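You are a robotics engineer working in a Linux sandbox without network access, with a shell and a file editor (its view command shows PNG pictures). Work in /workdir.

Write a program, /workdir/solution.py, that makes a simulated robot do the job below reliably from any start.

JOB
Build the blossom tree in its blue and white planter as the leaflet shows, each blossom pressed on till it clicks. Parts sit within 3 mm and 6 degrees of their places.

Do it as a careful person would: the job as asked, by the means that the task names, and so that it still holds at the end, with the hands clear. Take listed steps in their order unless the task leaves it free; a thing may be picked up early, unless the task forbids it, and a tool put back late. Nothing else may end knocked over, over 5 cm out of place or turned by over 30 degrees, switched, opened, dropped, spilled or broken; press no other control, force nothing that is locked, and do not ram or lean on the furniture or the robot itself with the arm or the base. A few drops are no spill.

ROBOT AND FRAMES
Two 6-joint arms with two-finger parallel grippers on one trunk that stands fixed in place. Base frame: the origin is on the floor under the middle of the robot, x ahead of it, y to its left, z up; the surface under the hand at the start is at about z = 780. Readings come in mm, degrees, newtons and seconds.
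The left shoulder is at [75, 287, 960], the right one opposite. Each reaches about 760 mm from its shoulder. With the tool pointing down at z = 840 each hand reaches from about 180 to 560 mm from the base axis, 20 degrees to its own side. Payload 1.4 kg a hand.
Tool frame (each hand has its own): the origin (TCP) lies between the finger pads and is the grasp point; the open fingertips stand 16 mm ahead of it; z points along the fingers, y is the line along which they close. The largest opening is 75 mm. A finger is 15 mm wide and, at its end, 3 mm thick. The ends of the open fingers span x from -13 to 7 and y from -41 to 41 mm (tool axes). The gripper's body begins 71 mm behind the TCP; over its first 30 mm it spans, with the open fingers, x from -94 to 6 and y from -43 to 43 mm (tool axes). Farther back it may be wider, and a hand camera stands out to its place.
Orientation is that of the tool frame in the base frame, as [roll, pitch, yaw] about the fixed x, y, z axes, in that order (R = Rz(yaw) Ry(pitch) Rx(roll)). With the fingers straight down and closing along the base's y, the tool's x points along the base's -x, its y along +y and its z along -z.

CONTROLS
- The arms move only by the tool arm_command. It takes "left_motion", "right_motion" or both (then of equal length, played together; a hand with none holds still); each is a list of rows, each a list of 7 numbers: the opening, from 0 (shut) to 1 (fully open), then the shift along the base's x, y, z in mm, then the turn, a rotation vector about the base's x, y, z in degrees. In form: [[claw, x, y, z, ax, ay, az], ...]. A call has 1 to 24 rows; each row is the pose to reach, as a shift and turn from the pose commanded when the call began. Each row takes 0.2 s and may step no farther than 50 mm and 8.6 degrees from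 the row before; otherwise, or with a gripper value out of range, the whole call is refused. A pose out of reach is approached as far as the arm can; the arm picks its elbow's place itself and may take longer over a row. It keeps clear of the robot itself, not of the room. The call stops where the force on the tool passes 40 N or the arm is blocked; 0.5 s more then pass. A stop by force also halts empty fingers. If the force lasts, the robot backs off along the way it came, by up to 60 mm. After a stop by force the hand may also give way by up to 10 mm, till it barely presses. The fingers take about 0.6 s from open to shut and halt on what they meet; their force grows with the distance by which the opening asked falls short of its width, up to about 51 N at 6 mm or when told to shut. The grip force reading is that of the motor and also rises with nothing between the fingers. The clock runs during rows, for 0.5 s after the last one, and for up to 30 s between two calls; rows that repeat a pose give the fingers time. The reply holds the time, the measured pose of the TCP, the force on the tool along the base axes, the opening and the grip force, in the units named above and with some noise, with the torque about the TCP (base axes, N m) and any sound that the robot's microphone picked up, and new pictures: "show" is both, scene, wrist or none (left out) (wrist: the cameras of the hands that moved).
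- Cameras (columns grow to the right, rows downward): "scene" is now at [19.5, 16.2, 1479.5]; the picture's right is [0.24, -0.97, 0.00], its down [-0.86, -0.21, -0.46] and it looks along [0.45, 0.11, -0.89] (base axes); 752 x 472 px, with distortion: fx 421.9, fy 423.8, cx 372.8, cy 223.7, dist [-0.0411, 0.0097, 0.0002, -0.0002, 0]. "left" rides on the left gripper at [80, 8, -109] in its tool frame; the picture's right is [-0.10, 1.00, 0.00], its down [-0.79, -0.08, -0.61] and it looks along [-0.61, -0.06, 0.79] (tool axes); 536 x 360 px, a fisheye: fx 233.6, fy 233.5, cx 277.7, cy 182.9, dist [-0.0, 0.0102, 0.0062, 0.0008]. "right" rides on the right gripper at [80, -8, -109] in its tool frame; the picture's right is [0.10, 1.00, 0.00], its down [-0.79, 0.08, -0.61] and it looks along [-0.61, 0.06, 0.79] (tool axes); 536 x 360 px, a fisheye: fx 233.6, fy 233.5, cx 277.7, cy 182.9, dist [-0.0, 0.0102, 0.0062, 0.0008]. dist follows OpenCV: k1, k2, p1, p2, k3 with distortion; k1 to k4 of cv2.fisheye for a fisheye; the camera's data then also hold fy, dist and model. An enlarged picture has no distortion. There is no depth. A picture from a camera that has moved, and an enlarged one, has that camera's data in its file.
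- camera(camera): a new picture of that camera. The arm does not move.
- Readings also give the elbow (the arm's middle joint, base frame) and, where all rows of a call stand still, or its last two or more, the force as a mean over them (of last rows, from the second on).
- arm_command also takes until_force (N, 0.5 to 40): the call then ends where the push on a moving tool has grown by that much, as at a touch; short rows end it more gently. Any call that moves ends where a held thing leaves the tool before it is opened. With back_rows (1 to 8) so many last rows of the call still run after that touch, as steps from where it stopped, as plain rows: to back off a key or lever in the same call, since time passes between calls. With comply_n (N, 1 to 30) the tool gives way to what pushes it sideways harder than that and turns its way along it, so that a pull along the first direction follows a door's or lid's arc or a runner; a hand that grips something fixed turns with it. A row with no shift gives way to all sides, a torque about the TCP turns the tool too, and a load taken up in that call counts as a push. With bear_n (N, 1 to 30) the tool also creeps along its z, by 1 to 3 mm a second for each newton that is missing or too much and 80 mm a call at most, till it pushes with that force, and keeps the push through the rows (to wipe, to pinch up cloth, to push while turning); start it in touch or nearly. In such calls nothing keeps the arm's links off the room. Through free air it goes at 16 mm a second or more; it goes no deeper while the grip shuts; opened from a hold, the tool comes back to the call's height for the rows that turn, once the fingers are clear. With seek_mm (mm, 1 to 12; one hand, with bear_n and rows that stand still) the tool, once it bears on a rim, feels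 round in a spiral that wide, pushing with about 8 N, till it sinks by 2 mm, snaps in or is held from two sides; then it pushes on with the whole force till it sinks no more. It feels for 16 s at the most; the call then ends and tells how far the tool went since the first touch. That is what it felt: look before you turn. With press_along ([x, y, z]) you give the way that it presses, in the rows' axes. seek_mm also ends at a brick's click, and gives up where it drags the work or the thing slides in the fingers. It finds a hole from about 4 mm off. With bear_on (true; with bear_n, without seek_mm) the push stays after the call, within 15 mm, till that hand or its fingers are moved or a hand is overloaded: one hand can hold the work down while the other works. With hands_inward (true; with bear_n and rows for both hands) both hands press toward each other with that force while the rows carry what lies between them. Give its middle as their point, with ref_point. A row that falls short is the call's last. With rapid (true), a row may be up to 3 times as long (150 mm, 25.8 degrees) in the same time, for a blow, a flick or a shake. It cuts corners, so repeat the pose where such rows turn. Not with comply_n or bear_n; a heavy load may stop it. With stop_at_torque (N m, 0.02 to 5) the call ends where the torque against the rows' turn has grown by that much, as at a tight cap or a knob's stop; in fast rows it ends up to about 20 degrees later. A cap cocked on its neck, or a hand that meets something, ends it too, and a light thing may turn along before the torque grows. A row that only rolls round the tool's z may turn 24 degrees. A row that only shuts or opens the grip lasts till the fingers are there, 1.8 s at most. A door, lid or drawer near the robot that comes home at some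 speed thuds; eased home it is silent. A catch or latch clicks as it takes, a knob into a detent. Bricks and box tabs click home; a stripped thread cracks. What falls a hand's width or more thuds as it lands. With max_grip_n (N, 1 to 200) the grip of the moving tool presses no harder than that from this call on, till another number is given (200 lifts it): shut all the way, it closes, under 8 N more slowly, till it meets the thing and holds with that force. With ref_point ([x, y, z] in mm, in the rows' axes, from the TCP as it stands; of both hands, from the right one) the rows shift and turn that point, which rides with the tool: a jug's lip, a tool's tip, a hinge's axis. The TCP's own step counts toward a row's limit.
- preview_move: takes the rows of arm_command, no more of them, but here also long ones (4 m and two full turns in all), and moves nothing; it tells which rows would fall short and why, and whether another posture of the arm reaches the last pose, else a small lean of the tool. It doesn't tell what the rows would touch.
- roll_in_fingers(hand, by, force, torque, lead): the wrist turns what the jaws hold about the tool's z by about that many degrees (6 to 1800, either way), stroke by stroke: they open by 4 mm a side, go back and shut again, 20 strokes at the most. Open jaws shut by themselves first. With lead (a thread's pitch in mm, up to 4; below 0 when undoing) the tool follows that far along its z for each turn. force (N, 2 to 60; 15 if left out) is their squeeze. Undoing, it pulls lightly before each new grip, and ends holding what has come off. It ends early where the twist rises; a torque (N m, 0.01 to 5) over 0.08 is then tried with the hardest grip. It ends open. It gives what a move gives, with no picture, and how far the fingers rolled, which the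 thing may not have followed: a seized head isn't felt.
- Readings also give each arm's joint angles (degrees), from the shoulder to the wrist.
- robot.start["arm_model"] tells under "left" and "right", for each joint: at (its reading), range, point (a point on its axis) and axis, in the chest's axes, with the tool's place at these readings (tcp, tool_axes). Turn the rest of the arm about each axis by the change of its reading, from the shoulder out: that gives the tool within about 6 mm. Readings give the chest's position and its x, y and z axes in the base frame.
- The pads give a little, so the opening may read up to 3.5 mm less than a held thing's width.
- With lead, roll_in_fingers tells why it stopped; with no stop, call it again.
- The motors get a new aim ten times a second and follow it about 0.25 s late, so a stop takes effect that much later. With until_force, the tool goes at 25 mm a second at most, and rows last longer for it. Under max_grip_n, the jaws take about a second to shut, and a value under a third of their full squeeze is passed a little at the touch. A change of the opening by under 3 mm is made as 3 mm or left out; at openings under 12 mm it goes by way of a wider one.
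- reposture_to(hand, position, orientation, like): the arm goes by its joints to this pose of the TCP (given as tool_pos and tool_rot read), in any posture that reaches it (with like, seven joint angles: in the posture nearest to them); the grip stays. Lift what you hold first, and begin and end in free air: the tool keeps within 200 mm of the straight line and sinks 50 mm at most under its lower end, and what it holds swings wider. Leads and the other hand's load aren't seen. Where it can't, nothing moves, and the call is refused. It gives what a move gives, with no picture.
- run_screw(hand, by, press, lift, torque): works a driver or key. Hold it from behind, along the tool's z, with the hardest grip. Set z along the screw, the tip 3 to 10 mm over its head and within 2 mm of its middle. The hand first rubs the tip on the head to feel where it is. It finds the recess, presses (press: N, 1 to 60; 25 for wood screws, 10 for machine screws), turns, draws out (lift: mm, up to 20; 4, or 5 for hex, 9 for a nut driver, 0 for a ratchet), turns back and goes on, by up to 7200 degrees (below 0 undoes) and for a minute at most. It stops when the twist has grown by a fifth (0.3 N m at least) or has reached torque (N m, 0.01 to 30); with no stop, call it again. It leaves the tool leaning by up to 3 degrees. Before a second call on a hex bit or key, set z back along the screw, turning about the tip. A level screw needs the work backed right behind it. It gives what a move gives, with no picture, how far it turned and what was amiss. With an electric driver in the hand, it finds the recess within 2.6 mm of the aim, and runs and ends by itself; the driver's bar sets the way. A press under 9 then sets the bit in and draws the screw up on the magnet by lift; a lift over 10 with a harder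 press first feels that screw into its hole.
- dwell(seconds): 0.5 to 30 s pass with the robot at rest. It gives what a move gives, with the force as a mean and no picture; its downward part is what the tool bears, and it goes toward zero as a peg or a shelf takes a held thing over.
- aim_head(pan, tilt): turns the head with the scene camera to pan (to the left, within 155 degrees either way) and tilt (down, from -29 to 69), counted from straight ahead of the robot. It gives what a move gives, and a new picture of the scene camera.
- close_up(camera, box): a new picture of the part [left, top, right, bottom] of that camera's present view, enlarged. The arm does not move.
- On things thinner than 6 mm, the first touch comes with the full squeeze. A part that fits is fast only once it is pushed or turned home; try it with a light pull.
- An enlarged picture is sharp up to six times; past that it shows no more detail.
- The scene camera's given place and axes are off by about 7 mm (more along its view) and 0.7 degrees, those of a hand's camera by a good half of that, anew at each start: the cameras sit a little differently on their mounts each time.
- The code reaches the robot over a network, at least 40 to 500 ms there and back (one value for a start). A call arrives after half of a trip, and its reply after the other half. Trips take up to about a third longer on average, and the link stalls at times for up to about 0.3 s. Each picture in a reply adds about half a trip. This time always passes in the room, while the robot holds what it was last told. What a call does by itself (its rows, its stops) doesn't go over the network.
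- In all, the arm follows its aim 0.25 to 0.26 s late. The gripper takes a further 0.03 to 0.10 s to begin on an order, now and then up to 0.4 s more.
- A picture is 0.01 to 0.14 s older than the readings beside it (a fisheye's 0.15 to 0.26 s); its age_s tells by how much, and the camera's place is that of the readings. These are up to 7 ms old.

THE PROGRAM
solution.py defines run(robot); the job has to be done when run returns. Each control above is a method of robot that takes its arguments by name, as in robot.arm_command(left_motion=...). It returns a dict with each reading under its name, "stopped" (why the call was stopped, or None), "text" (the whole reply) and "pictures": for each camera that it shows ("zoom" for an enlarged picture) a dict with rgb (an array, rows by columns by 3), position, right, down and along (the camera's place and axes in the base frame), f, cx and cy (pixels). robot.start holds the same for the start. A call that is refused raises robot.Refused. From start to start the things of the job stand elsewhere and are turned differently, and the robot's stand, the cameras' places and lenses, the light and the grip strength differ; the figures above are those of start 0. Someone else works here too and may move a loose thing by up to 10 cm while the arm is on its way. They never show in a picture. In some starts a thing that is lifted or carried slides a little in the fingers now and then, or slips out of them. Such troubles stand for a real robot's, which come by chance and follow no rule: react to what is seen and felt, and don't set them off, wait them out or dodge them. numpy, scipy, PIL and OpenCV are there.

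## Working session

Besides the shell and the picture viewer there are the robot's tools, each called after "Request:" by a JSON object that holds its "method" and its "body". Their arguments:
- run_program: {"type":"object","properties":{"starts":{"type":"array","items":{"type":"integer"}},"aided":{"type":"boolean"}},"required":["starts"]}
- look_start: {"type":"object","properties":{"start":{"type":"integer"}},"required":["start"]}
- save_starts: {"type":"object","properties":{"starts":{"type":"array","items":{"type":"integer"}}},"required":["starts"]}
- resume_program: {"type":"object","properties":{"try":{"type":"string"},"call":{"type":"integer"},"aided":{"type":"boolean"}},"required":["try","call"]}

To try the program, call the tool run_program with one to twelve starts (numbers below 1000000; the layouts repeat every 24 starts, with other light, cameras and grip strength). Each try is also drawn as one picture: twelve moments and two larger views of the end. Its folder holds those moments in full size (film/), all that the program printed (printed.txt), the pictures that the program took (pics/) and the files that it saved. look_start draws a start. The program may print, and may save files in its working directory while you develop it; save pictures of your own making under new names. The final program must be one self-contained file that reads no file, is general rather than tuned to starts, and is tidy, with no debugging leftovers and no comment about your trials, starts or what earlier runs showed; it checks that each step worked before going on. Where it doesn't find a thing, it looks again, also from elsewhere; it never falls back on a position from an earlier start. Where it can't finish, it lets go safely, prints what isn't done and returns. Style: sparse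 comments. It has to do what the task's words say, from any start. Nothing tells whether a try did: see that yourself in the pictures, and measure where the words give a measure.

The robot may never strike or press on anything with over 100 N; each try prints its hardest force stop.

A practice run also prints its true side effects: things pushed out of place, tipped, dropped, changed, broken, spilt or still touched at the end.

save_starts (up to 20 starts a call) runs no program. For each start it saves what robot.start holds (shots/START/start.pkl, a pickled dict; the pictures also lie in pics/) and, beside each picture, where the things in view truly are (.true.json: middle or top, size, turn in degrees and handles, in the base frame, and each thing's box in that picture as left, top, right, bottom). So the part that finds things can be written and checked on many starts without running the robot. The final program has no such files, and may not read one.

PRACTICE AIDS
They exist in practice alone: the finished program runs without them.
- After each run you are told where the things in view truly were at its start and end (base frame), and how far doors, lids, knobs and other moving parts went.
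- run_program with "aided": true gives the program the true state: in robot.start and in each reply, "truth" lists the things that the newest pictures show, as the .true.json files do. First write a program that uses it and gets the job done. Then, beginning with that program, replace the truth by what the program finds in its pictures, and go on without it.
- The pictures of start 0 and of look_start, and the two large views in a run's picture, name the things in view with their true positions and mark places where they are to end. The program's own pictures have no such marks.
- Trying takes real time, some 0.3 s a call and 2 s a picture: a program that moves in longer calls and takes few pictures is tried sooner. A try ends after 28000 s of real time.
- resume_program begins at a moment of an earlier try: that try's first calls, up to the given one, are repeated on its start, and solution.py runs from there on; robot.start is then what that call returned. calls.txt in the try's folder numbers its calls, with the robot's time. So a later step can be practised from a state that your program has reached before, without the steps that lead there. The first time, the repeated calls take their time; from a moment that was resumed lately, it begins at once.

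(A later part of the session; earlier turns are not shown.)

```bash
cd /workdir/dev; cat src/i_job*
```

```text
# ---------------------------------------------------------------- handling parts

SQUEEZE = 30


def centred(part):
    """The part's pose if it stood straight in its seat, in the middle of its play."""
    if part.parent is None:
        return part.pose
    pivot = (part.shape.low[2] + DEPTH[part.shape] / 2) * UP
    return part.parent.pose @ frame(about(UP, yaw_of(part.local)), apply(part.local, pivot) - pivot)


class Worker:
    """Takes parts and puts them into seats, checking each move in the pictures."""

    def __init__(self, robot):
        self.rig = Rig(robot)
        self.belief, self.planner, self.finder = self.rig.belief, Planner(self.rig), Finder(self.rig)
        self.lost, self.fast, self.clearings = [], [], []
        self.spotter = self.aimed = None

    def miss(self, *things):
        self.lost += [thing for thing in things if thing not in self.lost + self.fast]

    def note_click(self, part):
        """Puts a click that was heard down to this part."""
        if self.rig.snapped and part.shape is BLOSSOM and part.parent:
            self.fast.append(part)
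            self.lost = [thing for thing in self.lost if thing is not part]
        self.rig.snapped = False

    def travel(self, hand, q):
        self.rig.swing(hand, *self.planner.route(hand, q))

    def park(self, hand):
        if hand is self.spotter:
            self.spotter = None
        if np.abs(hand.q - PARK).max() > 5:
            self.travel(hand, PARK)

    def jolt(self, thing, spread):
        """Allows for the thing having been moved by about the spread, as far as its seat lets it."""
        swing = min(2.0, 70 / thing.shape.radius)
        if thing.parent is None:
            lean = 0.2 if tilt_of(thing.pose) < 3 else 1
            self.belief.loosen(thing, spread * vec(1, 1, 0.2, lean, lean, swing))
        elif isinstance(thing.parent, Tool):
            self.belief.loosen(thing, spread * vec(0.7, 0.7, 0.7, 2, 2, 2))
        else:
            self.belief.loosen(thing, min(spread, 2) * vec(0.3, 0.3, 0.5, 1.3 * swing, 1.3 * swing, swing))
            if thing.root.shape is RACK or spread > 2:
                self.jolt(thing.parent, spread)

    def watch(self, hand, point, radius, *needed, guesses=()):
        """Looks at what lies around the point. The guesses are other poses that the first needed thing may have."""
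        rig = self.rig
        things = [t for t in rig.things if t.slot and norm(t.middle - point) < 1.5 * radius + t.shape.radius]
        spots = np.vstack([apply(t.pose, t.shape.skin[::8]) for t in needed])
        cameras = [hand.camera] + [self.spotter.camera] if self.spotter else [hand.camera]
        if share_seen(rig.head.pose[:3, 3], spots[norm(spots - point) < 45], hand.bodies) > (0.7 if self.spotter else 0.4):
            cameras.append(rig.head)
        views = [view for view in (rig.zoom(camera, point, radius) for camera in cameras) if view]
        for thing in things:
            self.belief.loosen(thing, [0.1] * 6 if thing.parent else [0.1, 0.1, 0.02, 0.02, 0.02, 0.1])
        first = needed[0]
        if first is hand.held:
            guesses = [frame(about(Y, angle), (0, 0, 6)) @ shift(0, 0, -6) @ first.local for angle in (-12, 12, -25, 25, -40, 40)]
        elif first.shape is BLOSSOM and first.parent:
            guesses = [*guesses, *cocked(first.local)]
        saved, best = self.belief.save(), (-9, None, None)
        for spread, penalty, local in [(0, 0, first.local), (1.5, 0.05, first.local), (4, 0.1, first.local)] + [(2, 0.15, g) for g in guesses]:
            if best[1] and (min(best[1]) > (0.85 if spread < 2 else 0.75) or (spread == 2 and best[1][0] > 0.75)):
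                break
            self.belief.restore(saved)
            first.local = local
            for thing in needed:
                self.jolt(thing, spread)
            support = self.belief.fit(views, things + ([] if hand.held else hand.fingers), rig.scene)
            support = [max((value for other, value in support.items() if other is thing
                            or (thing.shape is PLANTER and other.rides_on(thing))), default=0) for thing in needed]
            if views and (nearest := Edges(views[0], first, rig.scene, 1.5)).count > 30 and nearest.support() < 0.2:
                support[0] = 0
            if sum(support) - penalty > best[0]:
                best = sum(support) - penalty, support, self.belief.save()
        self.belief.restore(best[2])
        missing = [thing for thing, support in zip(needed, best[1]) if support < GOOD]
        if missing:
            self.miss(*missing)
            raise Trouble(f'the {missing[0].name} is not where it was expected')

    def reach(self, plan, base, *needed):
        """Brings the open jaws to the plan's grip on the base, looking twice on the way."""
        rig, hand, part = self.rig, plan.hand, needed[0]

        def grasp(distance=0):
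            return backed((centred(base) if base is part else base.pose) @ plan.grip.pose, distance)

        def come(distance):
            rig.approach(hand, grasp(distance), grasp()[:3, 3], -15 * grasp()[:3, 2])
            return apply(inv(grasp(distance)), hand.pose[:3, 3])

        self.park(rig.other(hand))
        self.aimed, hand.opening = (hand, grasp()), min(plan.grip.opening, OPEN)
        q = hand.posture(grasp(HOVER))
        self.travel(hand, q if hand.arm.room(q) > 2 and self.planner.room_around(hand, q) > 8 else hand.posture(grasp(RETREAT)))
        self.watch(hand, part.middle, part.shape.radius + 50, *needed)
        come(24)
        self.watch(hand, part.middle, part.shape.radius + 30, *needed)
        for attempt in range(8):
            miss = come(0)
            say('grasp err', miss)
            if norm(miss * (1, 1, 0.6)) < 1.3 + 0.2 * attempt:
                return
            if attempt and norm(miss) > 6:
                break
        raise Trouble(f'the {hand.side} hand does not get to the {part.name}')

    def grip(self, part, plan, force=SQUEEZE):
        rig, hand = self.rig, plan.hand
        self.reach(plan, part, part)
        rig.jaws(hand, 0, max_grip_n=force)
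        say('width', hand.width, plan.grip.width)
        if not np.clip(plan.grip.width - 5.5, 1, 10) < hand.width < plan.grip.width + 4.5:
            self.jolt(part, 3)
            self.miss(part)
            raise Trouble(f'the {hand.side} hand missed the {part.name}')
        self.belief.attach(part, hand.tool)
        hand.held, hand.gape = part, plan.grip.opening - hand.width
        self.jolt(part, 1.5)

    def take(self, part, plan):
        """Grips and lifts the part, lightly till its peg is out. Where that binds and the base comes along, it is put back."""
        rig, hand, source = self.rig, plan.hand, Seat(part.parent, part.local)
        self.grip(part, plan, 10 if source.parent else SQUEEZE)
        self.watch(hand, part.middle, part.shape.radius + 25, part)
        if source.parent is None and part.shape in (PLATE, BLOSSOM) and part.pose[2, 3] < TABLE + 4:
            self.clearings += [apply(part.pose, (x, 0, 0))[:2] for x in ((0, -50, 50) if part.shape is PLATE else (0,))]
        low, clear = hand.pose, DEPTH[part.shape] + LIFT
        for rise, limit in ((11, 1.15), (clear, 2.3)) if source.parent else ((clear, np.inf),):
            high = moved(low, rise * UP)
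            rig.slide(hand, high, pace=5)
            say('lifted', rise, round(high[2, 3] - hand.pose[2, 3], 1), hand.width, 'burden %.1f' % hand.burden(hand.posture(high), part.pose[:3, 3]))
            if hand.burden(hand.posture(high), part.pose[:3, 3]) > limit:
                rig.slide(hand, low, pace=4)
                if hand.pose[2, 3] < low[2, 3] + 6:
                    self.jolt(source.parent, 4)
                    self.release(hand, source)
                    raise Trouble(f'the {part.name} binds')
                rig.slide(hand, high, pace=5)
        if source.parent:
            rig.jaws(hand, 0, max_grip_n=SQUEEZE)
        self.jolt(part, 1)
        self.watch(hand, part.middle, part.shape.radius + 25, part)

    def release(self, hand, seat):
        rig, part = self.rig, hand.held
        self.belief.attach(part, seat.parent)
        hand.held = None
        self.note_click(part)
        rig.jaws(hand, hand.width + min(hand.gape, GAPE - 2))
        rig.slide(hand, backed(hand.pose, RETREAT))
        for thing in filter(None, (part, seat.parent)):
            self.jolt(thing, 1.5)
        self.watch(hand, part.middle, part.shape.radius + 50, part, guesses=[seat.local])
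        say('left', gap(part.local, seat.local))

    def lay(self, hand, seat):
        """Puts what the hand holds on the table."""
        part = hand.held
        self.travel(hand, hand.posture(moved(seat.pose, LIFT * UP) @ inv(part.local)))
        self.jolt(part, 0.5)
        self.watch(hand, part.middle, part.shape.radius + 25, part)
        self.rig.slide(hand, seat.pose @ inv(part.local), pace=3)
        self.release(hand, seat)

    def post_spotter(self, hand, seat):
        """Has the other hand look on where the head sees too little."""
        other = self.rig.other(hand)
        insight = self.planner.insight(self.rig.head.pose[:3, 3], hand, seat)
        say('head insight', round(insight, 2))
        if insight < 0.5:
            for q in itertools.islice(self.planner.viewpoints(hand, seat), 3):
                with contextlib.suppress(Trouble):
                    self.travel(other, q)
                    self.spotter = other
                    say('spotter', q, round(self.planner.insight(other.camera.pose[:3, 3], hand, seat), 2))
                    return

    def insert(self, hand, seat):
        """Lines the held part up over its seat, dips it in with the shoulder alone and slides it home."""
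        rig, part, base = self.rig, hand.held, seat.parent
        depth, end = DEPTH[part.shape], part.shape.low * UP
        play = 1.0 if part.shape is BLOSSOM else 0.5

        def above(height):
            return moved(seat.pose, height * seat.pose[:3, 2]) @ inv(part.local)

        def tip():
            return apply(part.pose, end)

        def miss():
            """The tip's place from the middle of the seat's mouth."""
            return apply(inv(seat.pose), tip()) - end - depth * UP

        def arc():
            """The tip's way for a degree of the shoulder."""
            return hand.arm.twists(hand.q, tip())[:3, 1]

        def landing():
            way = seat.pose[:3, :3].T @ arc()
            return (miss() - way * miss()[2] / way[2])[:2]

        def look(spread=0.0):
            self.jolt(part, spread)
            self.jolt(base, spread)
            self.watch(hand, (part.middle + seat.pose[:3, 3]) / 2, max(part.shape.radius + 25, 60), part, base)

        def hover(height):
            rig.approach(hand, moved(above(depth), arc() * height / arc()[2]), tip(), 15 * UP)

        def dip(by):
            goal = hand.q + SHOULDER * by / -arc()[2]
            rig.follow(hand, np.linspace(hand.q, goal, 6)[1:])

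        def line_up():
            for attempt in range(16):
                hover(4.5)
                limit = play + 0.03 * attempt
                a = landing()
                if attempt % 5 == 0 or (norm(landing()) < limit and 1.5 < miss()[2] < 8):
                    look()
                say('hover', a, landing(), miss()[2].round(1))
                if norm(landing()) < 1.25 * limit and 1.5 < miss()[2] < 8:
                    return

        def sink():
            for side in (0, 1, 2, 3):
                if side:
                    rig.push(hand, tip(), about(UP, 120 * side) @ unit(seat.pose[:3, 3] - tip()) * (2, 2, 0) - 2 * UP)
                rig.slide(hand, above(-1), pace=3)
                rig.relax(hand)
                look(0.5)
                say('sunk', gap(part.pose, seat.pose), hand.force)
                if miss()[2] < min(depth / 2, 4.7) - depth:
                    self.belief.assume(part, base, seat.local, [0.8, 0.8, 1, 4, 4, 4])
                    return True
            rig.slide(hand, above(depth + 8), pace=4)
            return False

        self.aimed = hand, above(0)
        self.travel(hand, hand.posture(above(depth + LIFT)))
        look(0.4)
        self.post_spotter(hand, seat)
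        hover(12)
        look()
        for _ in range(5):
            line_up()
            dip(miss()[2] + 6)
            say('PECK', miss(), hand.force)
            if rig.snapped and part.shape is BLOSSOM:
                return
            look(0.5)
            say('seen', miss(), gap(part.pose, seat.pose)[3:])
            if miss()[2] > -2.5:
                dip(-10)
            elif part.shape is BLOSSOM or sink():
                return
            look(0.5)
        raise Trouble(f'the {part.name} does not go into its place')

    def press(self, hand, forces, slant=np.zeros(3)):
        """Pushes the held blossom down, harder each time, till it clicks; a push from the side keeps it over its place."""
        rig, start, counter = self.rig, hand.pose, np.zeros(3)
        for force in forces:
            drift = (hand.pose - start)[:3, 3] * (1, 1, 0)
            if not rig.snapped and norm(drift) < 9:
                counter = counter - 1.4 * norm(slant) * drift
                rig.push(hand, hand.held.pose[:3, 3], force * (slant - UP) + counter)
                say('press', force, hand.force, (hand.pose - start)[:3, 3], slant)
        if norm((hand.pose - start)[:3, 3]) > 8:
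            rig.slide(hand, moved(start, -3 * UP), pace=3)
        rig.relax(hand)

    def pinch(self, blossom, plan):
        """Squeezes the blossom and its twig together, so that the loose branch bears no load."""
        rig, hand, branch = self.rig, plan.hand, blossom.parent
        say('PINCH', hand.side, round(plan.cost, 1), plan.grip.width, plan.grip.pose[:3, 2], plan.grip.pose[:3, 0])
        self.reach(plan, branch, blossom, branch)
        for force in (12, 20, 32):
            if not rig.snapped:
                rig.jaws(hand, 0, max_grip_n=force)
                say('squeezed', force, hand.width, hand.force)
        self.note_click(blossom)
        rig.jaws(hand, plan.grip.opening)
        rig.slide(hand, backed(hand.pose, RETREAT))
        self.jolt(blossom, 1)
        self.jolt(branch, 1)
        self.watch(hand, blossom.middle, 70, blossom, branch)
        say('left', blossom.local[:3, 3], tilt_of(blossom.local))

    def let_go(self, hand):
        """Opens the hand; its part is taken to be lost somewhere below."""
        part, hand.held = hand.held, None
        self.belief.attach(part, None)
        part.local = moved(part.local, (TABLE - part.middle[2]) * UP)
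        self.miss(*(thing for thing in self.rig.things if thing.rides_on(part)))
        self.rig.jaws(hand, hand.width + GAPE)

    def withdraw(self, hand):
        """Gets the hand clear after a trouble, and notes if it has lost what it held."""
        rig, part = self.rig, hand.held
        if np.abs(hand.q - PARK).max() < 5 and not part:
            return
< truncated lines 317-402 >
... support):
        self.lost = [thing for thing in self.lost if support.get(thing, 0) < GOOD]

    def seats_near(self, thing):
        """The seats in which a lost thing may well be."""
        things = self.rig.things
        seats = [seat for step in self.steps if thing in step.parts and not self.occupant(step, thing)
                 for seat in step.goals[:1] + step.stops]
        if thing.shape is BLOSSOM:
            seats += [Seat(seat.parent, local) for seat in seats for local in cocked(seat.local)]
        seats += [self.rack_seat(thing)] if thing in self.racked else []
        return [seat for seat in seats if thing in things and seat.parent in things and norm((seat.pose - thing.pose)[:2, 3]) < 50]

    def sight(self, camera, whole):
        """Looks for the lost things in a camera's view: in the seats near them, then lying anywhere."""
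        finder = self.finder
        for thing in list(self.lost):
            if thing in self.lost and (finder.recognise(thing, self.seats_near(thing), camera) or finder.locate(thing, camera, whole)):
                self.lost.remove(thing)
                say('FOUND', thing.name, compare(self.rig, [thing]))
                if thing.shape is TRUNK and self.rack not in self.rig.things and not thing.parent and tilt_of(thing.pose) < 15:
                    self.place_rack(thing, camera)

    def review(self, root):
        """With the hands clear, looks where the planter or the rack is and what is still on it."""
        for hand in self.rig.hands:
            self.park(hand)
        support = self.finder.track(root, self.rig.head)
        self.found(support)
        self.miss(*(thing for thing in support if support[thing] < POOR))
        say('REVIEW', root.name, [t.name for t in self.lost], *[f'\n   {s.part.name} {gap(s.part.local, s.goals[0].local)}' for s in self.steps if s.part])

    def search(self):
        """Finds lost things again: in a hand, moved with their base, or wherever the head can see."""
        rig = self.rig
        for hand in rig.hands:
            self.park(hand)
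        for hand in rig.hands:
            if (part := hand.held) in self.lost:
                try:
                    self.watch(hand, hand.pose[:3, 3], 1.5 * part.shape.radius + 30, part)
                    self.lost.remove(part)
                except Trouble:
                    self.set_down(hand)
                    self.park(hand)
        for root in (self.planter, self.rack):
            if root in rig.things and any(thing.rides_on(root) for thing in self.lost):
                self.review(root)
        for lookout in LOOKOUTS:
            if self.lost:
                self.sight(rig.head, rig.aim_head(*lookout))
        if rig.gaze != LOOKOUTS[0]:
            rig.aim_head(*LOOKOUTS[0])

    def scout(self, thing):
        """Looks with the hands' cameras for what the head does not find."""
        places = [t.middle[:2] for t in (thing, self.planter, self.rack) if t in self.rig.things] + [(420, -200), (420, 200)]
        for place in places:
            for hand, q in itertools.islice(self.planner.vantages(place), 2):
                with contextlib.suppress(Trouble):
                    self.park(self.rig.other(hand))
                    self.travel(hand, q)
                    self.sight(hand.camera, self.rig.glance(hand.camera))
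                if thing not in self.lost:
                    return
        raise Trouble(f'the {thing.name} is nowhere to be seen')

    def occupant(self, step, but=None):
        return next((part for part in step.parts if part not in (but, *self.lost) and step.holds(part, 2.5)), None)

    def done(self, step):
        return step.part in self.fast or step.part not in (None, *self.lost) and step.holds(step.part, 1.7)

    def available(self, step):
        return [part for part in step.parts if part not in self.lost + self.fast]

    def free_places(self):
        """Where things have been taken from the table, and the bare strip from there to the rack."""
        if not self.clearings or self.rack not in self.rig.things:
            return self.clearings
        first, last = self.clearings[0], apply(self.rack.pose, (0, -90, 0))[:2]
        return self.clearings[:5] + [(x, y) for x in np.arange(NEAREST, self.planter.middle[0] + 30, 55)
                                     for y in np.arange(max(first[1], self.planter.middle[1] - 30), last[1], 55)]

    def table_stops(self, part, places):
        rests = [(rest, 0.5) for rest in ways_to_lie(part.shape)[:1 if part.shape is BLOSSOM else 2] if part.shape is not PLATE]
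        if part.shape in (PLATE, BLOSSOM):
            rests.append((np.eye(4), 0))
        if part.parent is None and tilt_of(part.pose) > 20:
            rests.append((frame(part.pose[:3, :3], -bottom(part.shape, frame(part.pose[:3, :3])) * UP), 0.5))
        if part.shape is BLOSSOM and tilt_of(part.pose) > 120:
            rests += [(frame(about(Y, -tilt), (0, 0, 17 + fall)), tilt / 30 + fall / 4) for tilt in (80, 95) for fall in (0, 10, 25)]
        return [Seat(None, frame(about(UP, yaw), (*place, TABLE)) @ moved(rest, -apply(rest, part.shape.middle) * (1, 1, 0)), STOP_COST + cost)
                for place in places for rest, cost in rests for yaw in range(0, 360, 30)]

    def candidates(self, step):
        """The parts to go on with: one that is in a hand or on the step's base, else all that are at hand."""
        loose = self.available(step)
        return [part for part in loose if isinstance(part.parent, Tool) or part.parent is step.base] or loose

    def choose(self, step):
        """The part to take for the step and the plan for it, or None."""
        best, slant = None, self.slant(step)
        for by_stops in (False, True):
            for part in self.candidates(step) if best is None or best[1].cost > 4.5 else ():
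                places = self.free_places() + [part.middle[:2]] * (part.parent is None)
                stops = step.stops + self.table_stops(part, places) if by_stops else ()
                plan = self.planner.choose(part, step.goals, stops, slant)
                if plan and (best is None or plan.cost < best[1].cost):
                    best = part, plan
        return best

    def dislodge(self, part):
        """Gets a part that no plan suits to a free place, in any grip. Tells whether there was one."""
        hand = next((hand for hand in self.rig.hands if hand.held is part), None)
        if not hand and part.parent is None and (plan := self.planner.pick(part, grips_of(part.shape) + rough_grips(part), 0)):
            hand = plan.hand
            say('DISLODGE', part.name, part.middle, hand.side, round(plan.cost, 1), plan.grip.width, (part.pose @ plan.grip.pose)[:3, 2])
            self.grip(part, plan)
            self.rig.slide(hand, backed(hand.pose, RETREAT), pace=5)
        if hand:
            self.set_down(hand)
        return bool(hand)

    def hemmed_in(self):
        """The loose blossoms that will be hard to take once the tree stands."""
        things, ghosts = self.rig.things, {self.planter: self.planter}
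        loose = [blossom for blossom in self.blossoms if blossom in things and blossom.parent is None]
        for step in self.steps:
            ghosts[step if len(step.parts) > 1 else step.parts[0]] = Body(step.goals[0].local, ghosts[step.base], step.parts[0].shape)
        self.rig.things = things + list(ghosts.values())
        ease = [self.planner.ease(blossom) for blossom in loose]
        self.rig.things = things
        return [blossom for blossom, cost in zip(loose, ease) if cost > 0.9 and self.planner.ease(blossom) < cost - 0.4]

    def set_down(self, hand):
        """Lets go of what the hand holds, however it lies in the fingers, low over a free place or else where it is."""
        rig, part = self.rig, hand.held
        others = self.planner.obstacles(part)
        hanging = max(16, apply(part.local, part.shape.points)[:, 2].max())
        for place, yaw in itertools.product(self.free_places(), (0, 45, -45, 90, -90)):
            pose = frame(about(UP, yaw) @ about(Y, 180), (*place, TABLE + hanging + 4))
            if (np.isfinite(strain(hand, pose) + self.planner.crowding(hand, pose, LIFT, hand.width + GAPE, others))
                    and self.planner.has_room(part, Seat(None, pose @ part.local), others)):
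                with contextlib.suppress(Trouble):
                    self.park(rig.other(hand))
                    self.travel(hand, hand.posture(moved(pose, LIFT * UP)))
                    break
        for _ in range(8):
            if (room := self.planner.room_around(hand, hand.q)) > 7:
                rig.slide(hand, moved(hand.pose, (4 - room) * UP), pace=4)
        self.let_go(hand)
        rig.slide(hand, backed(hand.pose, RETREAT))

    def put_aside(self, part):
        others = self.planner.obstacles(part)
        places = [seat for seat in self.table_stops(part, self.free_places()) if self.planner.has_room(part, seat, others)]
        plan = places and self.planner.choose(part, places)
        say('ASIDE', part.middle, plan and (plan.hand.side, round(plan.cost, 1)))
        if not plan:
            self.dislodge(part)
            return
        if plan.hand.held is not part:
            self.take(part, plan)
        self.lay(plan.hand, plan.seat)

    def pinch_plan(self, step):
        if step.base.shape in (LONG, SHORT) and step.tries % 8 < 6:
            return self.planner.pinch(step.base, step.goals[0].local[:3, 3])
        return None

    def slant(self, step):
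        """The sideways share of a push on a branch's pin, toward the trunk, so that the tree does not lean away."""
        if step.base.shape not in (LONG, SHORT) or self.pinch_plan(step):
            return np.zeros(3)
        return 0.35 * unit((step.base.parent.pose - step.goals[0].pose)[:3, 3] * (1, 1, 0))

    def press_home(self, hand, step):
        self.press(hand, (6, 10, 15, 21, 28) if step.base.shape is TRUNK else (3, 5, 7, 9, 12, 15, 19), self.slant(step))

    def carry(self, step, part, plan):
        """Takes the part to the step's seat, or to a stop on the way where it can be gripped anew."""
        rig, hand, seat = self.rig, plan.hand, plan.seat
        say('PLAN', part.name, hand.side, round(plan.cost, 1), round(plan.grip.width, 1), plan.grip.pose[:3, 3], plan.grip.pose[:3, 2], 'goal' if seat in step.goals else 'STOP')
        if hand.held is not part:
            self.take(part, plan)
        if seat.parent is None:
            self.lay(hand, seat)
            return
        rig.snapped = False
        try:
            self.insert(hand, seat)
            if self.pinch_plan(step):
                self.press(hand, [2.5])
            elif part.shape is BLOSSOM:
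                self.press_home(hand, step)
        except Trouble:
            if not (rig.snapped and part.shape is BLOSSOM):
                raise
        self.release(hand, seat)

    def bring(self, step):
        """Moves a part for the step, if need be through the space behind the work where other things may stand."""
        for self.planner.leeway in (0, 60):
            if best := self.choose(step):
                self.carry(step, *best)
                return
            if any(map(self.dislodge, self.candidates(step))):
                return
        self.miss(*self.candidates(step))
        raise Trouble(f'there is no way to grip the {step.parts[0].name}')

    def click(self, step, blossom):
        """Presses home a blossom that sits loose on its pin."""
        seat = Seat(step.base, blossom.local)
        if plan := self.pinch_plan(step):
            self.pinch(blossom, plan)
        elif plan := self.planner.choose(blossom, [seat], slant=self.slant(step)):
            self.grip(blossom, plan)
            with contextlib.suppress(Trouble):
                self.press_home(plan.hand, step)
            self.release(plan.hand, seat)
        if blossom not in self.fast:
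            raise Trouble(f'the {step.name} does not click')

    def advance(self, step):
        """Brings the step one move nearer to its end."""
        step.part, self.planner.leeway = None, 0
        begun = any(part.parent is step.base for part in self.available(step))
        held = [hand.held for hand in self.rig.hands if hand.held and (begun or hand.held not in step.parts)]
        part = self.occupant(step)
        if part and part.shape is not BLOSSOM and not step.holds(part):
            self.jolt(part, 2)
            self.review(self.planter)
        if held:
            self.put_aside(held[0])
        elif step.base in self.lost or not (part or self.available(step)):
            self.scout(next((thing for thing in self.lost if thing in (step.base, *step.parts)), step.parts[0]))
        elif part and part.shape is BLOSSOM:
            self.note_click(part)
            if part not in self.fast:
                self.click(step, part)
            step.close(part)
            self.belief.assume(part, step.base, part.rest, [0.3, 0.3, 0.3, 1, 1, 5])
        elif part and step.holds(part):
            step.close(part)
            if part.shape is TRUNK:
                self.fast.append(self.steps[0].part)
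        else:
            self.bring(step)

    def attempt(self, action, *arguments):
        """Finds what was lost, then acts; after a trouble the hands get clear and will shun that pose."""
        mark(self)
        self.aimed = None
        try:
            if self.lost:
                self.search()
            action(*arguments)
        except Trouble as trouble:
            say('TROUBLE', trouble)
            self.planner.failures += [self.aimed] if self.aimed else []
            for hand in self.rig.hands:
                with contextlib.suppress(Trouble):
                    self.withdraw(hand)

    def undone(self):
        return [step for step in self.steps if not self.done(step)]

    def build(self):
        """Does the first undone step over and over, and reviews the tree whenever it seems complete."""
        while self.undone():
            step = self.undone()[0]
            if step.tries == TRIES:
                return
            if step is self.steps[1] and not step.tries:
                for blossom in self.hemmed_in():
                    self.attempt(self.put_aside, blossom)
            step.tries += 1
            self.attempt(self.advance, step)
            if not self.undone():
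                self.attempt(self.review, self.planter)

    def finish(self):
        """Puts down whatever is still held and parks the hands."""
        for hand in self.rig.hands:
            with contextlib.suppress(Trouble):
                if hand.held:
                    self.set_down(hand)
                self.park(hand)


def run(robot):
    job = Job(robot)
    with contextlib.suppress(Trouble):
        job.wake()
    job.build()
    job.finish()
    undone = [step.name for step in job.undone()]
    print('Not done: ' + ', '.join(undone) if undone else 'The blossom tree is built.')
```

```bash
cd /workdir/dev; sed -n 310,405p src/i_job.py
```

```text
        self.rig.jaws(hand, hand.width + GAPE)

    def withdraw(self, hand):
        """Gets the hand clear after a trouble, and notes if it has lost what it held."""
        rig, part = self.rig, hand.held
        if np.abs(hand.q - PARK).max() < 5 and not part:
            return
        rig.relax(hand)
        if part:
            rig.jaws(hand, 0)
        if part and hand.width < 1:
            self.let_go(hand)
        elif not part and hand.opening == 0:
            rig.jaws(hand, hand.width + GAPE)
        if self.planner.room_around(hand, hand.q) < 20:
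            rig.slide(hand, moved(hand.pose, (DEPTH[part.shape] + 10) * UP) if hand.held else backed(hand.pose, RETREAT), pace=5)
        rig.anchor(hand)


# ---------------------------------------------------------------- the job

class Step:
    """One part to be fitted: the parts that would do, their right seats, and seats that allow a new grip."""

    def __init__(self, name, parts, base, at, yaws=(0,), spare=()):
        self.name, self.parts, self.base = name, parts, base
        self.goals = [Seat(base, frame(about(UP, yaw), at)) for yaw in yaws]
        self.stops = [Seat(base, frame(about(UP, yaw), place), STOP_COST) for place in spare for yaw in (0, 90, 180, 270)]
        self.tries, self.part = 0, None

    def holds(self, part, slack=1.0):
        """Whether the part sits in one of the right seats."""
        if part.parent is not self.base:
            return False
        off = np.array([gap(part.local, goal.local) for goal in self.goals])
        turned = tilt_of(part.local) if part.shape is BLOSSOM else norm(off[:, 3:]).min()
        return norm(off[0, :3] * (1, 1, 0.8)) < 2.8 * slack and turned < 7 * slack

    def close(self, part):
        """Notes that the part now rests in the nearest of the right seats."""
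        goal = min(self.goals, key=lambda goal: norm(gap(part.local, goal.local)))
        self.part, part.rest = part, goal.local
        if part.shape is BLOSSOM:
            part.rest = frame(about(UP, yaw_of(part.local)), goal.local[:3, 3])


NEAREST = 245.0
STOP_COST = 2.0
TRIES = 16


class Job(Worker):
    def __init__(self, robot):
        super().__init__(robot)
        self.planter, self.rack = Body(shape=PLANTER, name='planter'), Body(shape=RACK, name='rack')
        plate, trunk, envelope, long, short = (Body(shape=shape, name=name) for shape, name in (
            (PLATE, 'moss plate'), (TRUNK, 'trunk'), (ENVELOPE, 'envelope'), (LONG, 'long branch'), (SHORT, 'short branch')))
        self.racked = [trunk, envelope, long, short]
        self.blossoms = [Body(shape=BLOSSOM, name='blossom') for _ in range(6)]
        foot, sockets = HOLE + (SOIL + MOSS + 1.3) * UP, [at + UP for at in SOCKETS]
        self.steps = [
            Step(plate.name, [plate], self.planter, (SOIL + 0.4) * UP),
            Step(trunk.name, [trunk], self.planter, foot, spare=[foot]),
            Step(envelope.name, [envelope], self.planter, SLOT + (SOIL + MOSS - DEPTH[ENVELOPE]) * UP, (0, 180)),
            Step(long.name, [long], trunk, sockets[0], spare=sockets),
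            Step(short.name, [short], trunk, sockets[1], spare=sockets[1:])]
        pins = [(long, LONG_PINS[1]), (short, SHORT_PINS[1]), (long, LONG_PINS[0]), (short, SHORT_PINS[0]),
                (trunk, TRUNK_PINS[0]), (trunk, TRUNK_PINS[1])]
        self.steps += [Step(f'blossom on the {base.name}', self.blossoms, base, at + 0.3 * UP, range(0, 360, 72))
                       for base, at in pins]
        self.stand = Body(shape=STAND, name='leaflet')
        self.miss(self.stand, self.planter, plate, *self.racked, *self.blossoms)

    def wake(self):
        """Parks the hands and checks their cameras against their fingers."""
        for hand in self.rig.hands:
            self.rig.swing(hand, hand.q - (0, 14, 0, 0, 0, 0), PARK)
            self.rig.anchor(hand)
            self.rig.calibrate(hand)

    def rack_seat(self, part):
        return Seat(self.rack, shift(*ON_RACK[part.shape], RACK_TOP))

    def place_rack(self, trunk, camera):
        """The rack, and what else should stand in it, from the trunk that does."""
        pose = frame(about(UP, yaw_of(trunk.pose)), (*trunk.pose[:2, 3], TABLE + RACK_TOP))
        self.finder.settle(self.rack, pose @ inv(self.rack_seat(trunk).local))
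        for part in self.racked:
            self.finder.seat(part, self.rack_seat(part))
        self.rig.things += [thing for thing in [self.rack] + self.racked if thing not in self.rig.things]
        self.found(self.rig.look([camera], apply(self.rack.pose, (10, 0, 60)), 140, self.racked))

    def found(self, support):
        self.lost = [thing for thing in self.lost if support.get(thing, 0) < GOOD]

    def seats_near(self, thing):
```

```bash
cd /workdir/dev; cat src/g_plan.py
```

```text
# ---------------------------------------------------------------- choosing grips and ways

HOVER = 65.0
RETREAT = 36.0
LIFT = 18.0
GAPE = 16.0
CLUTTER = TABLE + 80
EYE = vec(80, 0, -109)


class Grip:
    """A tool pose in a part's frame, the part's width there, a cost and the opening with which the jaws come and go."""

    def __init__(self, pose, width, cost, gape=GAPE):
        self.pose, self.width, self.cost, self.opening = pose, width, cost, width + gape


def gripper_points(opening):
    return np.vstack([FINGERS[0].skin + Y * opening / 2, FINGERS[1].skin - Y * opening / 2, PALM.skin])


def grips_across(point, axis, width, spins, tilts, cost=0.0, depth=6.0, gape=GAPE):
    """Grips whose jaws close square to the axis; at tilt 0 the fingers point against it."""
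    axis = unit(vec(*axis))
    grips = []
    for closing in about(axis, spins) @ square_to(axis):
        for pointing in about(closing, tilts) @ -axis:
            pose = frame(np.stack([np.cross(closing, pointing), closing, pointing], 1), point)
            grips.append(Grip(pose @ shift(2, 0, -depth), width, cost, gape))
    return grips


def grips_on_limb(nodes, index, part, spins, tilts, cost=0.0):
    a, b = np.array(nodes[index]), np.array(nodes[index + 1])
    node = a + part * (b - a)
    return grips_across(node[:3], (b - a)[:3], 2 * node[3], spins, tilts, cost)


def grips_when_lying(shape):
    """Grips with level jaws on each limb, for each way in which the part may lie on the table."""
    stub = [(0, 0, 2, 7.5), (0, 0, 16, 7)]
    limbs = {TRUNK: [STEM, TRUNK_TWIG, *TRUNK_ARMS, [(0, 0, -26, 7), (0, 0, -6, 7)]],
             LONG: [LONG_LIMB, LONG_TWIG, stub], SHORT: [SHORT_LIMB, SHORT_TWIG, stub],
             ENVELOPE: [[(0, 0, 36, 14), (0, 0, 56, 14)], [(-9, 0, 28, 28), (9, 0, 28, 28)]]}
    grips = []
    for rest, nodes in itertools.product(ways_to_lie(shape), limbs.get(shape, [])):
        for a, b in zip(np.array(nodes), np.array(nodes)[1:]):
            node, along = (a + b) / 2, rest[:3, :3] @ unit((b - a)[:3])
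            point = apply(rest, node[:3])
            flat = frame(about(UP, angle_about(UP, square_to(UP), np.cross(along, UP))), point)
            for tilt in np.arange(-60, 61, 7.5) if abs(along[2]) < 0.75 else ():
                depth = np.clip(17.5 - (point[2] - 2.5) / np.cos(np.radians(tilt)), 6, 15.5)
                for grip in grips_across((0, 0, 0), UP, 2 * node[3], [0, 180], [tilt], 1 + depth / 10, depth):
                    grip.pose = inv(rest) @ flat @ grip.pose
                    grips.append(grip)
    return grips


def in_sight(shape, grip):
    """The area of the gripped part that the hand's camera sees past the fingers."""
    points = apply(inv(grip.pose), shape.skin[::1 + len(shape.skin) // 250])
    fingers = [Body(shift(0, side * grip.width / 2, 0), shape=finger) for side, finger in zip((1, -1), FINGERS)]
    rays = unit(points[unhidden(EYE, points, fingers)] - EYE)
    return len(np.unique(np.floor(rays * 25) @ (1, 100, 10000)))


@functools.cache
def grips_of(shape):
    """The grips on a part in which the jaws touch nothing else of it."""
    round_about, steep, square = np.arange(0, 360, 15), np.arange(-70, 71, 10), np.r_[-140:-39:10, 40:141:10]
    if shape is PLATE:
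        grips = grips_across(STONE + 24 * UP, UP, 26, round_about, steep)
    elif shape is TRUNK:
        grips = [grip for index, part, cost in ((1, 0.6, 0), (2, 0.5, 0), (2, 0.75, 0), (3, 0.6, 0.1), (4, 0.45, 0.3))
                 for grip in grips_on_limb(STEM, index, part, round_about, np.arange(-90, 91, 10), cost)]
        grips += [grip for at in SOCKETS for grip in grips_across(at - 7 * UP, UP, 15.2, [0, 90, 180, 270], steep, 1.0)]
    elif shape is ENVELOPE:
        fine = np.arange(-70, 71, 5)
        grips = (grips_across((0, 0, 48), UP, 5, [90, 270], steep, depth=9)
                 + grips_across((0, 0, 49), UP, 28, [0, 180], fine, 0.1, depth=9)
                 + grips_across((0, 0, 49), UP, 28, [0, 180], fine, 0.6, depth=11, gape=8))
        grips += [grip for x in (-8, 8) for grip in grips_across((x, 0, 50), UP, 5, [90, 270], fine, 0.5, depth=10, gape=8)]
    elif shape is BLOSSOM:
        spins, tilts = np.arange(0, 360, 36), np.arange(-97.5, 98, 7.5)
        grips = (grips_across((0, 0, 15.5), UP, 31, spins, tilts, depth=9)
                 + grips_across((0, 0, 15.5), UP, 32, spins + 18, tilts[1::2], 0.4, depth=9)
                 + grips_across((0, 0, 3.5), -UP, 12.2, spins, np.arange(-45, 46, 7.5), 0.5, depth=11.5))
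    else:
        places = ([(LONG_LIMB, 0, 0.4, 1.5), (LONG_LIMB, 1, 0.5, 2.2), (LONG_LIMB, 1, 0.9, 1.0)] if shape is LONG else
                  [(SHORT_LIMB, 0, 0.7, 1.5), (SHORT_LIMB, 1, 0.2, 2.2), (SHORT_TWIG, 1, 0.2, 0.8)])
        knob = (LONG_PINS if shape is LONG else SHORT_PINS)[1] - 1.5 * UP
        grips = (grips_across((0, 0, 9), UP, 14.5, round_about, steep, depth=10)
                 + grips_across(knob, UP, 10.4, round_about, steep, 0.4, depth=9))
        grips += [grip for nodes, index, part, cost in places for grip in grips_on_limb(nodes, index, part, round_about, square, cost)]
    way_in = np.array([backed(np.eye(4), distance) for distance in (0, 10, 20, 35)])
    grips = [g for g in grips + grips_when_lying(shape) if PALM.distance(apply(inv(g.pose), shape.skin), 5) > 1
             and shape.distance(apply(g.pose, gripper_points(g.width + 6)), 5) > 1
             and shape.distance(apply(g.pose @ way_in, gripper_points(g.opening)).reshape(-1, 3), 5) > 3]
    areas = np.array([in_sight(shape, grip) for grip in grips])
    for grip, share in zip(grips, areas / np.percentile(areas, 90)):
        grip.cost += 1.5 * ramp(share, 0.55, 0.2)
    return grips


def rough_grips(part):
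    """Grips from any side on a blossom on the table, in which it may turn."""
    if part.shape is not BLOSSOM:
        return []
    grips = grips_across(part.middle, UP, 33, np.arange(0, 360, 15), np.arange(-60, 61, 10), depth=8)
    return [Grip(inv(part.pose) @ backed(grip.pose @ frame(about(X, lean)), abs(lean) / 3), 33, 2 + abs(lean) / 10, gape)
            for grip in grips for lean, gape in ((0, GAPE), (0, 9), (-17, 9), (17, 9))]


def pinches(branch, pin):
    """Grips, in the branch's frame, with one jaw on a blossom and the other under the twig that bears it."""
    grips = []
    for R in (spin(np.arange(0, 360, 15))[:, None, None, :3, :3] @ about(X, [-12, 0, 12])[:, None]
              @ about(X, 90) @ about(UP, [0, 180])).reshape(-1, 3, 3):
        lean = np.degrees(np.arcsin(abs(R[2, 2])))
        for under in (10, 12, 14, 17, 20):
            pose, width = frame(R, pin + (22 - under) / 2 * UP) @ shift(2, 0, -10), 22 + under
            if branch.distance(apply(pose, gripper_points(width + 2)), 1) > 0:
                grips.append(Grip(pose, width, (under - 10) / 10 + lean / 30))
                break
    return grips


def strain(hand, poses, lean=0):
    """How awkward it is to hold the tool at these poses; inf where it cannot be done within the lean."""
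    q = hand.exact_posture(poses)
    eased = q - np.clip(hand.overbent(q), -lean, lean)[..., None] * PITCH
    room = hand.arm.room(q)
    sight = np.degrees(np.arcsin(rotate(poses[..., :3, :3], unit(hand.camera.nominal[:3, 3]))[..., 2]))
    cost = (ramp(room, 20, 5) + 3 * ramp(room, 5, -10) + 1.5 * ramp(q[..., 2], 48, 21) + ramp(sight, 30, 0)
            + ramp(sight, 32, 100) + ((q[..., 4] - 90) / 70) ** 2 + (q[..., 5] / 200) ** 2)
    return np.where(hand.arm.room(eased) > np.where(lean, 2.5, 5), cost, np.inf)


def over_table(poses, openings):
    """Whether the gripper's corners clear the table at these poses."""
    rises = poses[..., 2, :]
    corners = [(x, openings / 2 + y, z, 0) for x, y, z in ((-1.9, 0, 16), (3.4, 0, 16), (-6, 1, 13), (7, 1, 13), (-18, 3, 0))]
    return np.all([rises[..., 3] + rises[..., 0] * x - np.abs(rises[..., 1]) * y + rises[..., 2] * z > TABLE + margin
                   for x, y, z, margin in corners + [(-94, 46, -61, 18), (98, 21, -101, 18)]], 0)


def off_robot(points):
    """The least distance from the points to the deck that carries the arms, and to the shoulders on it."""
    x, y, z = points.reshape(-1, 3).T
    deck = np.hypot(np.maximum(x - 155, 0), np.maximum(z - 885, 0))
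    shoulder = norm(np.c_[x - 75, np.abs(y) - 287, np.maximum(z - 1000, 0)]) - 60
    return min(deck.min(), shoulder.min())


def backed(pose, distance):
    return pose @ shift(0, 0, -distance)


class Seat(Body):
    """A pose on a base part, or on the table, where a part may be put, and how much less good it is than the best."""

    def __init__(self, base, local, cost=0.0):
        super().__init__(local, base)
        self.cost = cost


class Plan:
    def __init__(self, hand, grip, seat, cost):
        self.hand, self.grip, self.seat, self.cost = hand, grip, seat, cost


def cheapest_chain(cost, extra, goals, legs):
    """The least total and the (place, hold) pairs of a chain of shared holds from place 0 to one of the last places."""
    final = np.arange(len(cost)) >= len(cost) - goals
    togo, layers = np.where(final, extra, np.inf), []
    for _ in range(legs):
        layers.append(cost + togo[:, None])
        togo = extra + np.where(final, 0, (cost + layers[-1].min(0)).min(1))
        total, togo[0] = togo[0], np.inf
    place, chain = 0, []
    while np.isfinite(total) and not final[place]:
        onward = layers.pop()
        hold = (cost[place] + onward.min(0)).argmin()
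        chain += [(place, hold), (onward[:, hold].argmin(), hold)]
        place = chain[-1][0]
    return total, chain


class Planner:
    def __init__(self, rig):
        self.rig, self.failures, self.leeway = rig, [], 0

    def obstacles(self, *without):
        """The known things, but for those that ride on the given ones, and whatever may stand behind them all."""
        things = self.rig.things
        far = max((apply(t.pose, t.shape.points)[:, 0].max() for t in things if t.parent is None and t.shape is not STAND), default=600)
        return [t for t in things if not any(map(t.rides_on, without))] + [Body(shift(far + 8 + self.leeway, 0, TABLE), shape=BACKDROP)]

    def dislike(self, hand, poses):
        """A cost for tool poses near those at which this hand has failed before."""
        offs = [(poses - pose)[..., :3, :] / (0.7, 0.7, 0.7, 15) for failed, pose in self.failures if failed is hand]
        return sum(1.2 * np.exp(-np.square(off).sum((-1, -2))) for off in offs)

    def swept(self, hand, q, opening, load=()):
        """Points of the gripper and of its load at each posture."""
        points = [apply(inv(hand.pose) @ thing.pose, thing.shape.skin) for thing in load]
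        return apply(hand.reached(q), np.vstack(points + [gripper_points(opening)]))

    def clearance(self, hand, q, points, obstacles, far):
        links, far = hand.arm.links(q), min(far, off_robot(points) - 12)
        limbs = [apply(links[:, i + 1], body.shape.skin).reshape(-1, 3) for i, body in enumerate(hand.limbs)]
        points = np.vstack([points.reshape(-1, 3)] + limbs)
        for body in obstacles:
            far += body.shape.margin
            near = points[norm(points - body.middle) < body.shape.radius + max(far, 0)]
            far = body.shape.distance(apply(inv(body.pose), near), far) - body.shape.margin
        return far

    def crowding(self, hand, pose, lift, opening, obstacles):
        """How tight it is for the gripper to come to the pose and to rise from it; inf where it would touch."""
        q = hand.posture(np.array([pose, backed(pose, 15), backed(pose, RETREAT), moved(pose, lift * UP)]))
        points = self.swept(hand, q, opening)
        fingers, palm = points[..., :-len(PALM.skin), 2].min(), points[..., -len(PALM.skin):, 2].min()
        if fingers < TABLE or palm < TABLE + 18:
            return np.inf
        free = self.clearance(hand, q, points, obstacles, 14)
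        if free < 0:
            return np.inf
        return (1.5 * ramp(free, 14, 2) ** 2 + 4 * ramp(free, 2, 0) + 0.4 * ramp(palm, CLUTTER, TABLE + 18)
                + ramp(fingers, TABLE + 3, TABLE))

    def awkwardness(self, hand, grips, seats, lift, slant=np.zeros(3)):
        """For each seat and grip, what it costs the arm to work there; jaws should close along a slanted push."""
        at = np.array([seat.pose for seat in seats])[:, None] @ np.array([grip.pose for grip in grips])
        cost = np.full(at.shape[:2], np.inf)
        place, hold = np.nonzero(over_table(at, np.array([grip.opening for grip in grips])))
        at, loose = at[place, hold], np.array([seat.parent is None for seat in seats])[place]
        if len(at):
            dislike = self.dislike(hand, at)
            cost[place, hold] = (0.5 * strain(hand, at, 5 * loose) + 0.4 * strain(hand, moved(at, lift * UP), 15 * loose)
                                 + 0.1 * strain(hand, backed(at, RETREAT), 18) + np.where(loose & (dislike > 2), np.inf, dislike)
                                 + 4 * ~loose * norm(np.cross(at[:, :3, 1], slant)))
        return cost + [grip.cost / 2 for grip in grips]

    def choose(self, part, goals, stops=(), slant=np.zeros(3)):
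        """The first leg of the best way to bring the part to one of the goals, if need be by way of stops, or None."""
        rig, lift = self.rig, DEPTH[part.shape] + LIFT
        others = self.obstacles(part)
        riders = [thing for thing in rig.things if thing.rides_on(part) and thing is not part]
        stops = [seat for seat in stops if self.has_room(part, seat, others)]
        seats = [Seat(None, part.pose), *stops, *goals]
        places, holds, cost = np.array([seat.pose for seat in seats]), [], []
        for hand in rig.hands:
            grips = grips_of(part.shape) + [Grip(inv(part.local), hand.width, 0, hand.gape)] * (hand.held is part)
            holds += [(hand, grip) for grip in grips]
            cost.append(self.awkwardness(hand, grips, seats, lift, slant))
            if isinstance(part.parent, Tool):
                cost[-1][0] = np.inf
                cost[-1][0, -1] = 0 if hand.held is part else np.inf
        cost, extra = np.hstack(cost), np.array([seat.cost for seat in seats])
        shared = np.isfinite(cost).sum(0) > 1
        cost, holds = cost[:, shared], list(itertools.compress(holds, shared))
        checked = cost == 0
        for _ in range(4000 if holds else 0):
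            total, chain = cheapest_chain(cost, extra, len(goals), 4 if stops else 1)
            if not chain:
                break
            for place, hold in chain:
                if not checked[place, hold]:
                    hand, grip = holds[hold]
                    near = others + riders if place == 0 else others
                    cost[place, hold] += self.crowding(hand, places[place] @ grip.pose, lift, grip.opening, near)
                    checked[place, hold] = True
                    break
            else:
                return Plan(*holds[chain[0][1]], seats[chain[1][0]], total)
        return None

    def cheapest(self, options, seat, lift, obstacles):
        """The best of the options (cost, hand, grip in the seat's frame) that leave the gripper room, or None."""
        plan = None
        for cost, hand, grip in sorted(options, key=lambda option: option[0]):
            best = plan.cost if plan else np.inf
            if cost < best:
                cost += self.crowding(hand, seat.pose @ grip.pose, lift, grip.opening, obstacles)
            if cost < best:
                plan = Plan(hand, grip, seat, cost)
        return plan

    def pick(self, part, grips, lift):
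        """The best way to take a part from the table, whatever is to follow, or None."""
        seat = Seat(None, part.pose)
        options = [(cost, hand, grip) for hand in self.rig.hands
                   for cost, grip in zip(self.awkwardness(hand, grips, [seat], lift)[0], grips)]
        return self.cheapest(options, seat, lift, self.obstacles(part))

    def ease(self, part):
        plan = self.pick(part, grips_of(part.shape), DEPTH[part.shape] + LIFT)
        return plan.cost if plan else np.inf

    def has_room(self, part, seat, others):
        points = apply(seat.pose, part.shape.skin)
        if seat.parent:
            points = points[points[:, 2] > seat.pose[2, 3] + DEPTH[part.shape] + 4]
        need = 4 if seat.parent else 15
        return all(other.shape.distance(apply(inv(other.pose), points), need) >= need for other in others)

    def pinch(self, branch, pin):
        """The best way to squeeze a blossom onto this pin of a branch, or None."""
        options = []
        for grip, hand in itertools.product(pinches(branch.shape, pin), self.rig.hands):
            pose = branch.pose @ grip.pose
            cost = strain(hand, pose) + 0.1 * strain(hand, backed(pose, RETREAT), 18) + self.dislike(hand, pose)
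            options.append((grip.cost + cost, hand, grip))
        return self.cheapest(options, Seat(branch, np.eye(4)), 0, self.obstacles())

    def insight(self, eye, hand, seat):
        """How much a camera at eye adds to the hand's own, for setting what it holds into the seat."""
        part, base, place = hand.held, seat.parent, seat.pose[:3, 3]
        scene = hand.bodies + [thing for thing in self.rig.things if thing not in (part, base) and thing.shape is not PLATE]
        rim = apply(base.pose, base.shape.skin)
        rim = rim[(norm(rim - place) < 1.5 * part.shape.radius) & (rim[:, 2] > place[2] - 25)]
        seen = [share_seen(eye, points[::1 + len(points) // 50], scene) for points in (apply(part.pose, part.shape.skin), rim)]
        return min(seen) * norm(np.cross(unit(eye - place), unit(hand.camera.pose[:3, 3] - place)))

    def viewpoints(self, hand, seat):
        """Postures, the best first, in which the other hand sees more than the head of this hand's work at the seat."""
        spotter, place = self.rig.other(hand), seat.pose[:3, 3] + 15 * UP
        R = (about(UP, np.arange(0, 360, 20))[:, None, None] @ about(Y, np.arange(100, 171, 14))[:, None]
             @ about(UP, np.arange(0, 360, 45))).reshape(-1, 3, 3)
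        poses = np.vstack([frame(R, place - R @ (20, 0, distance)) for distance in (150, 220)])
        poses = poses[spotter.arm.room(spotter.exact_posture(poses)) > 8]
        eyes = (poses @ spotter.camera.local)[:, :3, 3]
        poses, eyes = poses[eyes[:, 2] > place[2] + 45], eyes[eyes[:, 2] > place[2] + 45]
        gain = np.array([self.insight(eye, hand, seat) for eye in eyes]) - norm(eyes - place) / 1500
        least = self.insight(self.rig.head.pose[:3, 3], hand, seat)
        obstacles = self.obstacles() + hand.bodies
        for i in np.argsort(-gain):
            q = spotter.posture(poses[i:i + 1])
            points = self.swept(spotter, q, spotter.width)
            if gain[i] > least and points[..., 2].min() > CLUTTER and self.clearance(spotter, q, points, obstacles, 50) >= 50:
                yield q[0]

    def vantages(self, place):
        """Hands and postures whose cameras look down on the place from different sides."""
        for yaw in (90, -90, 45, -45, 135, -135, 0):
            pose = frame(about(UP, yaw) @ about(Y, 180), (*place, TABLE)) @ shift(110, 0, -210)
            hand = min(self.rig.hands, key=lambda hand: strain(hand, pose))
            if strain(hand, pose) < np.inf and self.crowding(hand, pose, 0, hand.width, self.obstacles()) < 0.1:
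                yield hand, hand.posture(pose)

    def room_around(self, hand, q):
        """The gap between the hand in this posture, with its load, and the table or the nearest thing."""
        load = [thing for thing in self.rig.things if thing.rides_on(hand.tool)]
        points = self.swept(hand, q[None], max(hand.width, hand.opening), load)
        return self.clearance(hand, q[None], points, self.obstacles(hand.tool), min(50, points[..., 2].min() - TABLE))

    def route(self, hand, goal):
        """Postures that lead to the goal, clear of the known things and above the unknown ones."""
        if not np.isfinite(goal).all():
            raise Trouble(f'the {hand.side} arm cannot reach that far')
        load = [thing for thing in self.rig.things if thing.rides_on(hand.tool)]
        obstacles = self.obstacles(hand.tool) + self.rig.other(hand).bodies
        opening = max(hand.width, hand.opening)
        ends = np.array([hand.q, goal])
        places = hand.reached(ends)[:, :3, 3]
        tight = [self.clearance(hand, q[None], self.swept(hand, q[None], opening, load), obstacles, 25) for q in ends]
        chance = np.random.default_rng(0)

        def clear(a, b):
            q = np.linspace(a, b, int(np.abs(b - a).max() / 2.5) + 2)[1:]
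            away = norm(hand.reached(q)[:, None, :3, 3] - places)
            need = np.minimum((0.6 * np.array(tight) + 0.1 * away).min(1), 20)
            points = self.swept(hand, q, opening, load)
            too_low = points[..., 2].min(1) < np.minimum(CLUTTER, TABLE + away.min(1) * 0.8)
            if too_low.any() or hand.arm.outreach(q).min() < min(110, 0.9 * hand.arm.outreach(ends).min()):
                return False
            return all(self.clearance(hand, q[i:i + 3], points[i:i + 3], obstacles, 20) >= need[i:i + 3].min()
                       for i in range(0, len(q), 3))

        for attempt in range(150):
            rise = np.minimum(chance.uniform(0.5, 1.5, (2, 1)) * 2 * attempt, 35) * vec(0, -1, 0.2, 0.4, 0, 0)
            vias = ends + rise + chance.normal(0, min(attempt / 3, 15), (2, 6)) * (attempt > 8)
            way = [hand.q, *vias[:2 * (attempt > 0)], goal]
            if (attempt == 0 or hand.arm.room(vias).min() > 0) and all(map(clear, way, way[1:])):
                return way[1:]
        raise Trouble(f'there is no free way for the {hand.side} arm')
```

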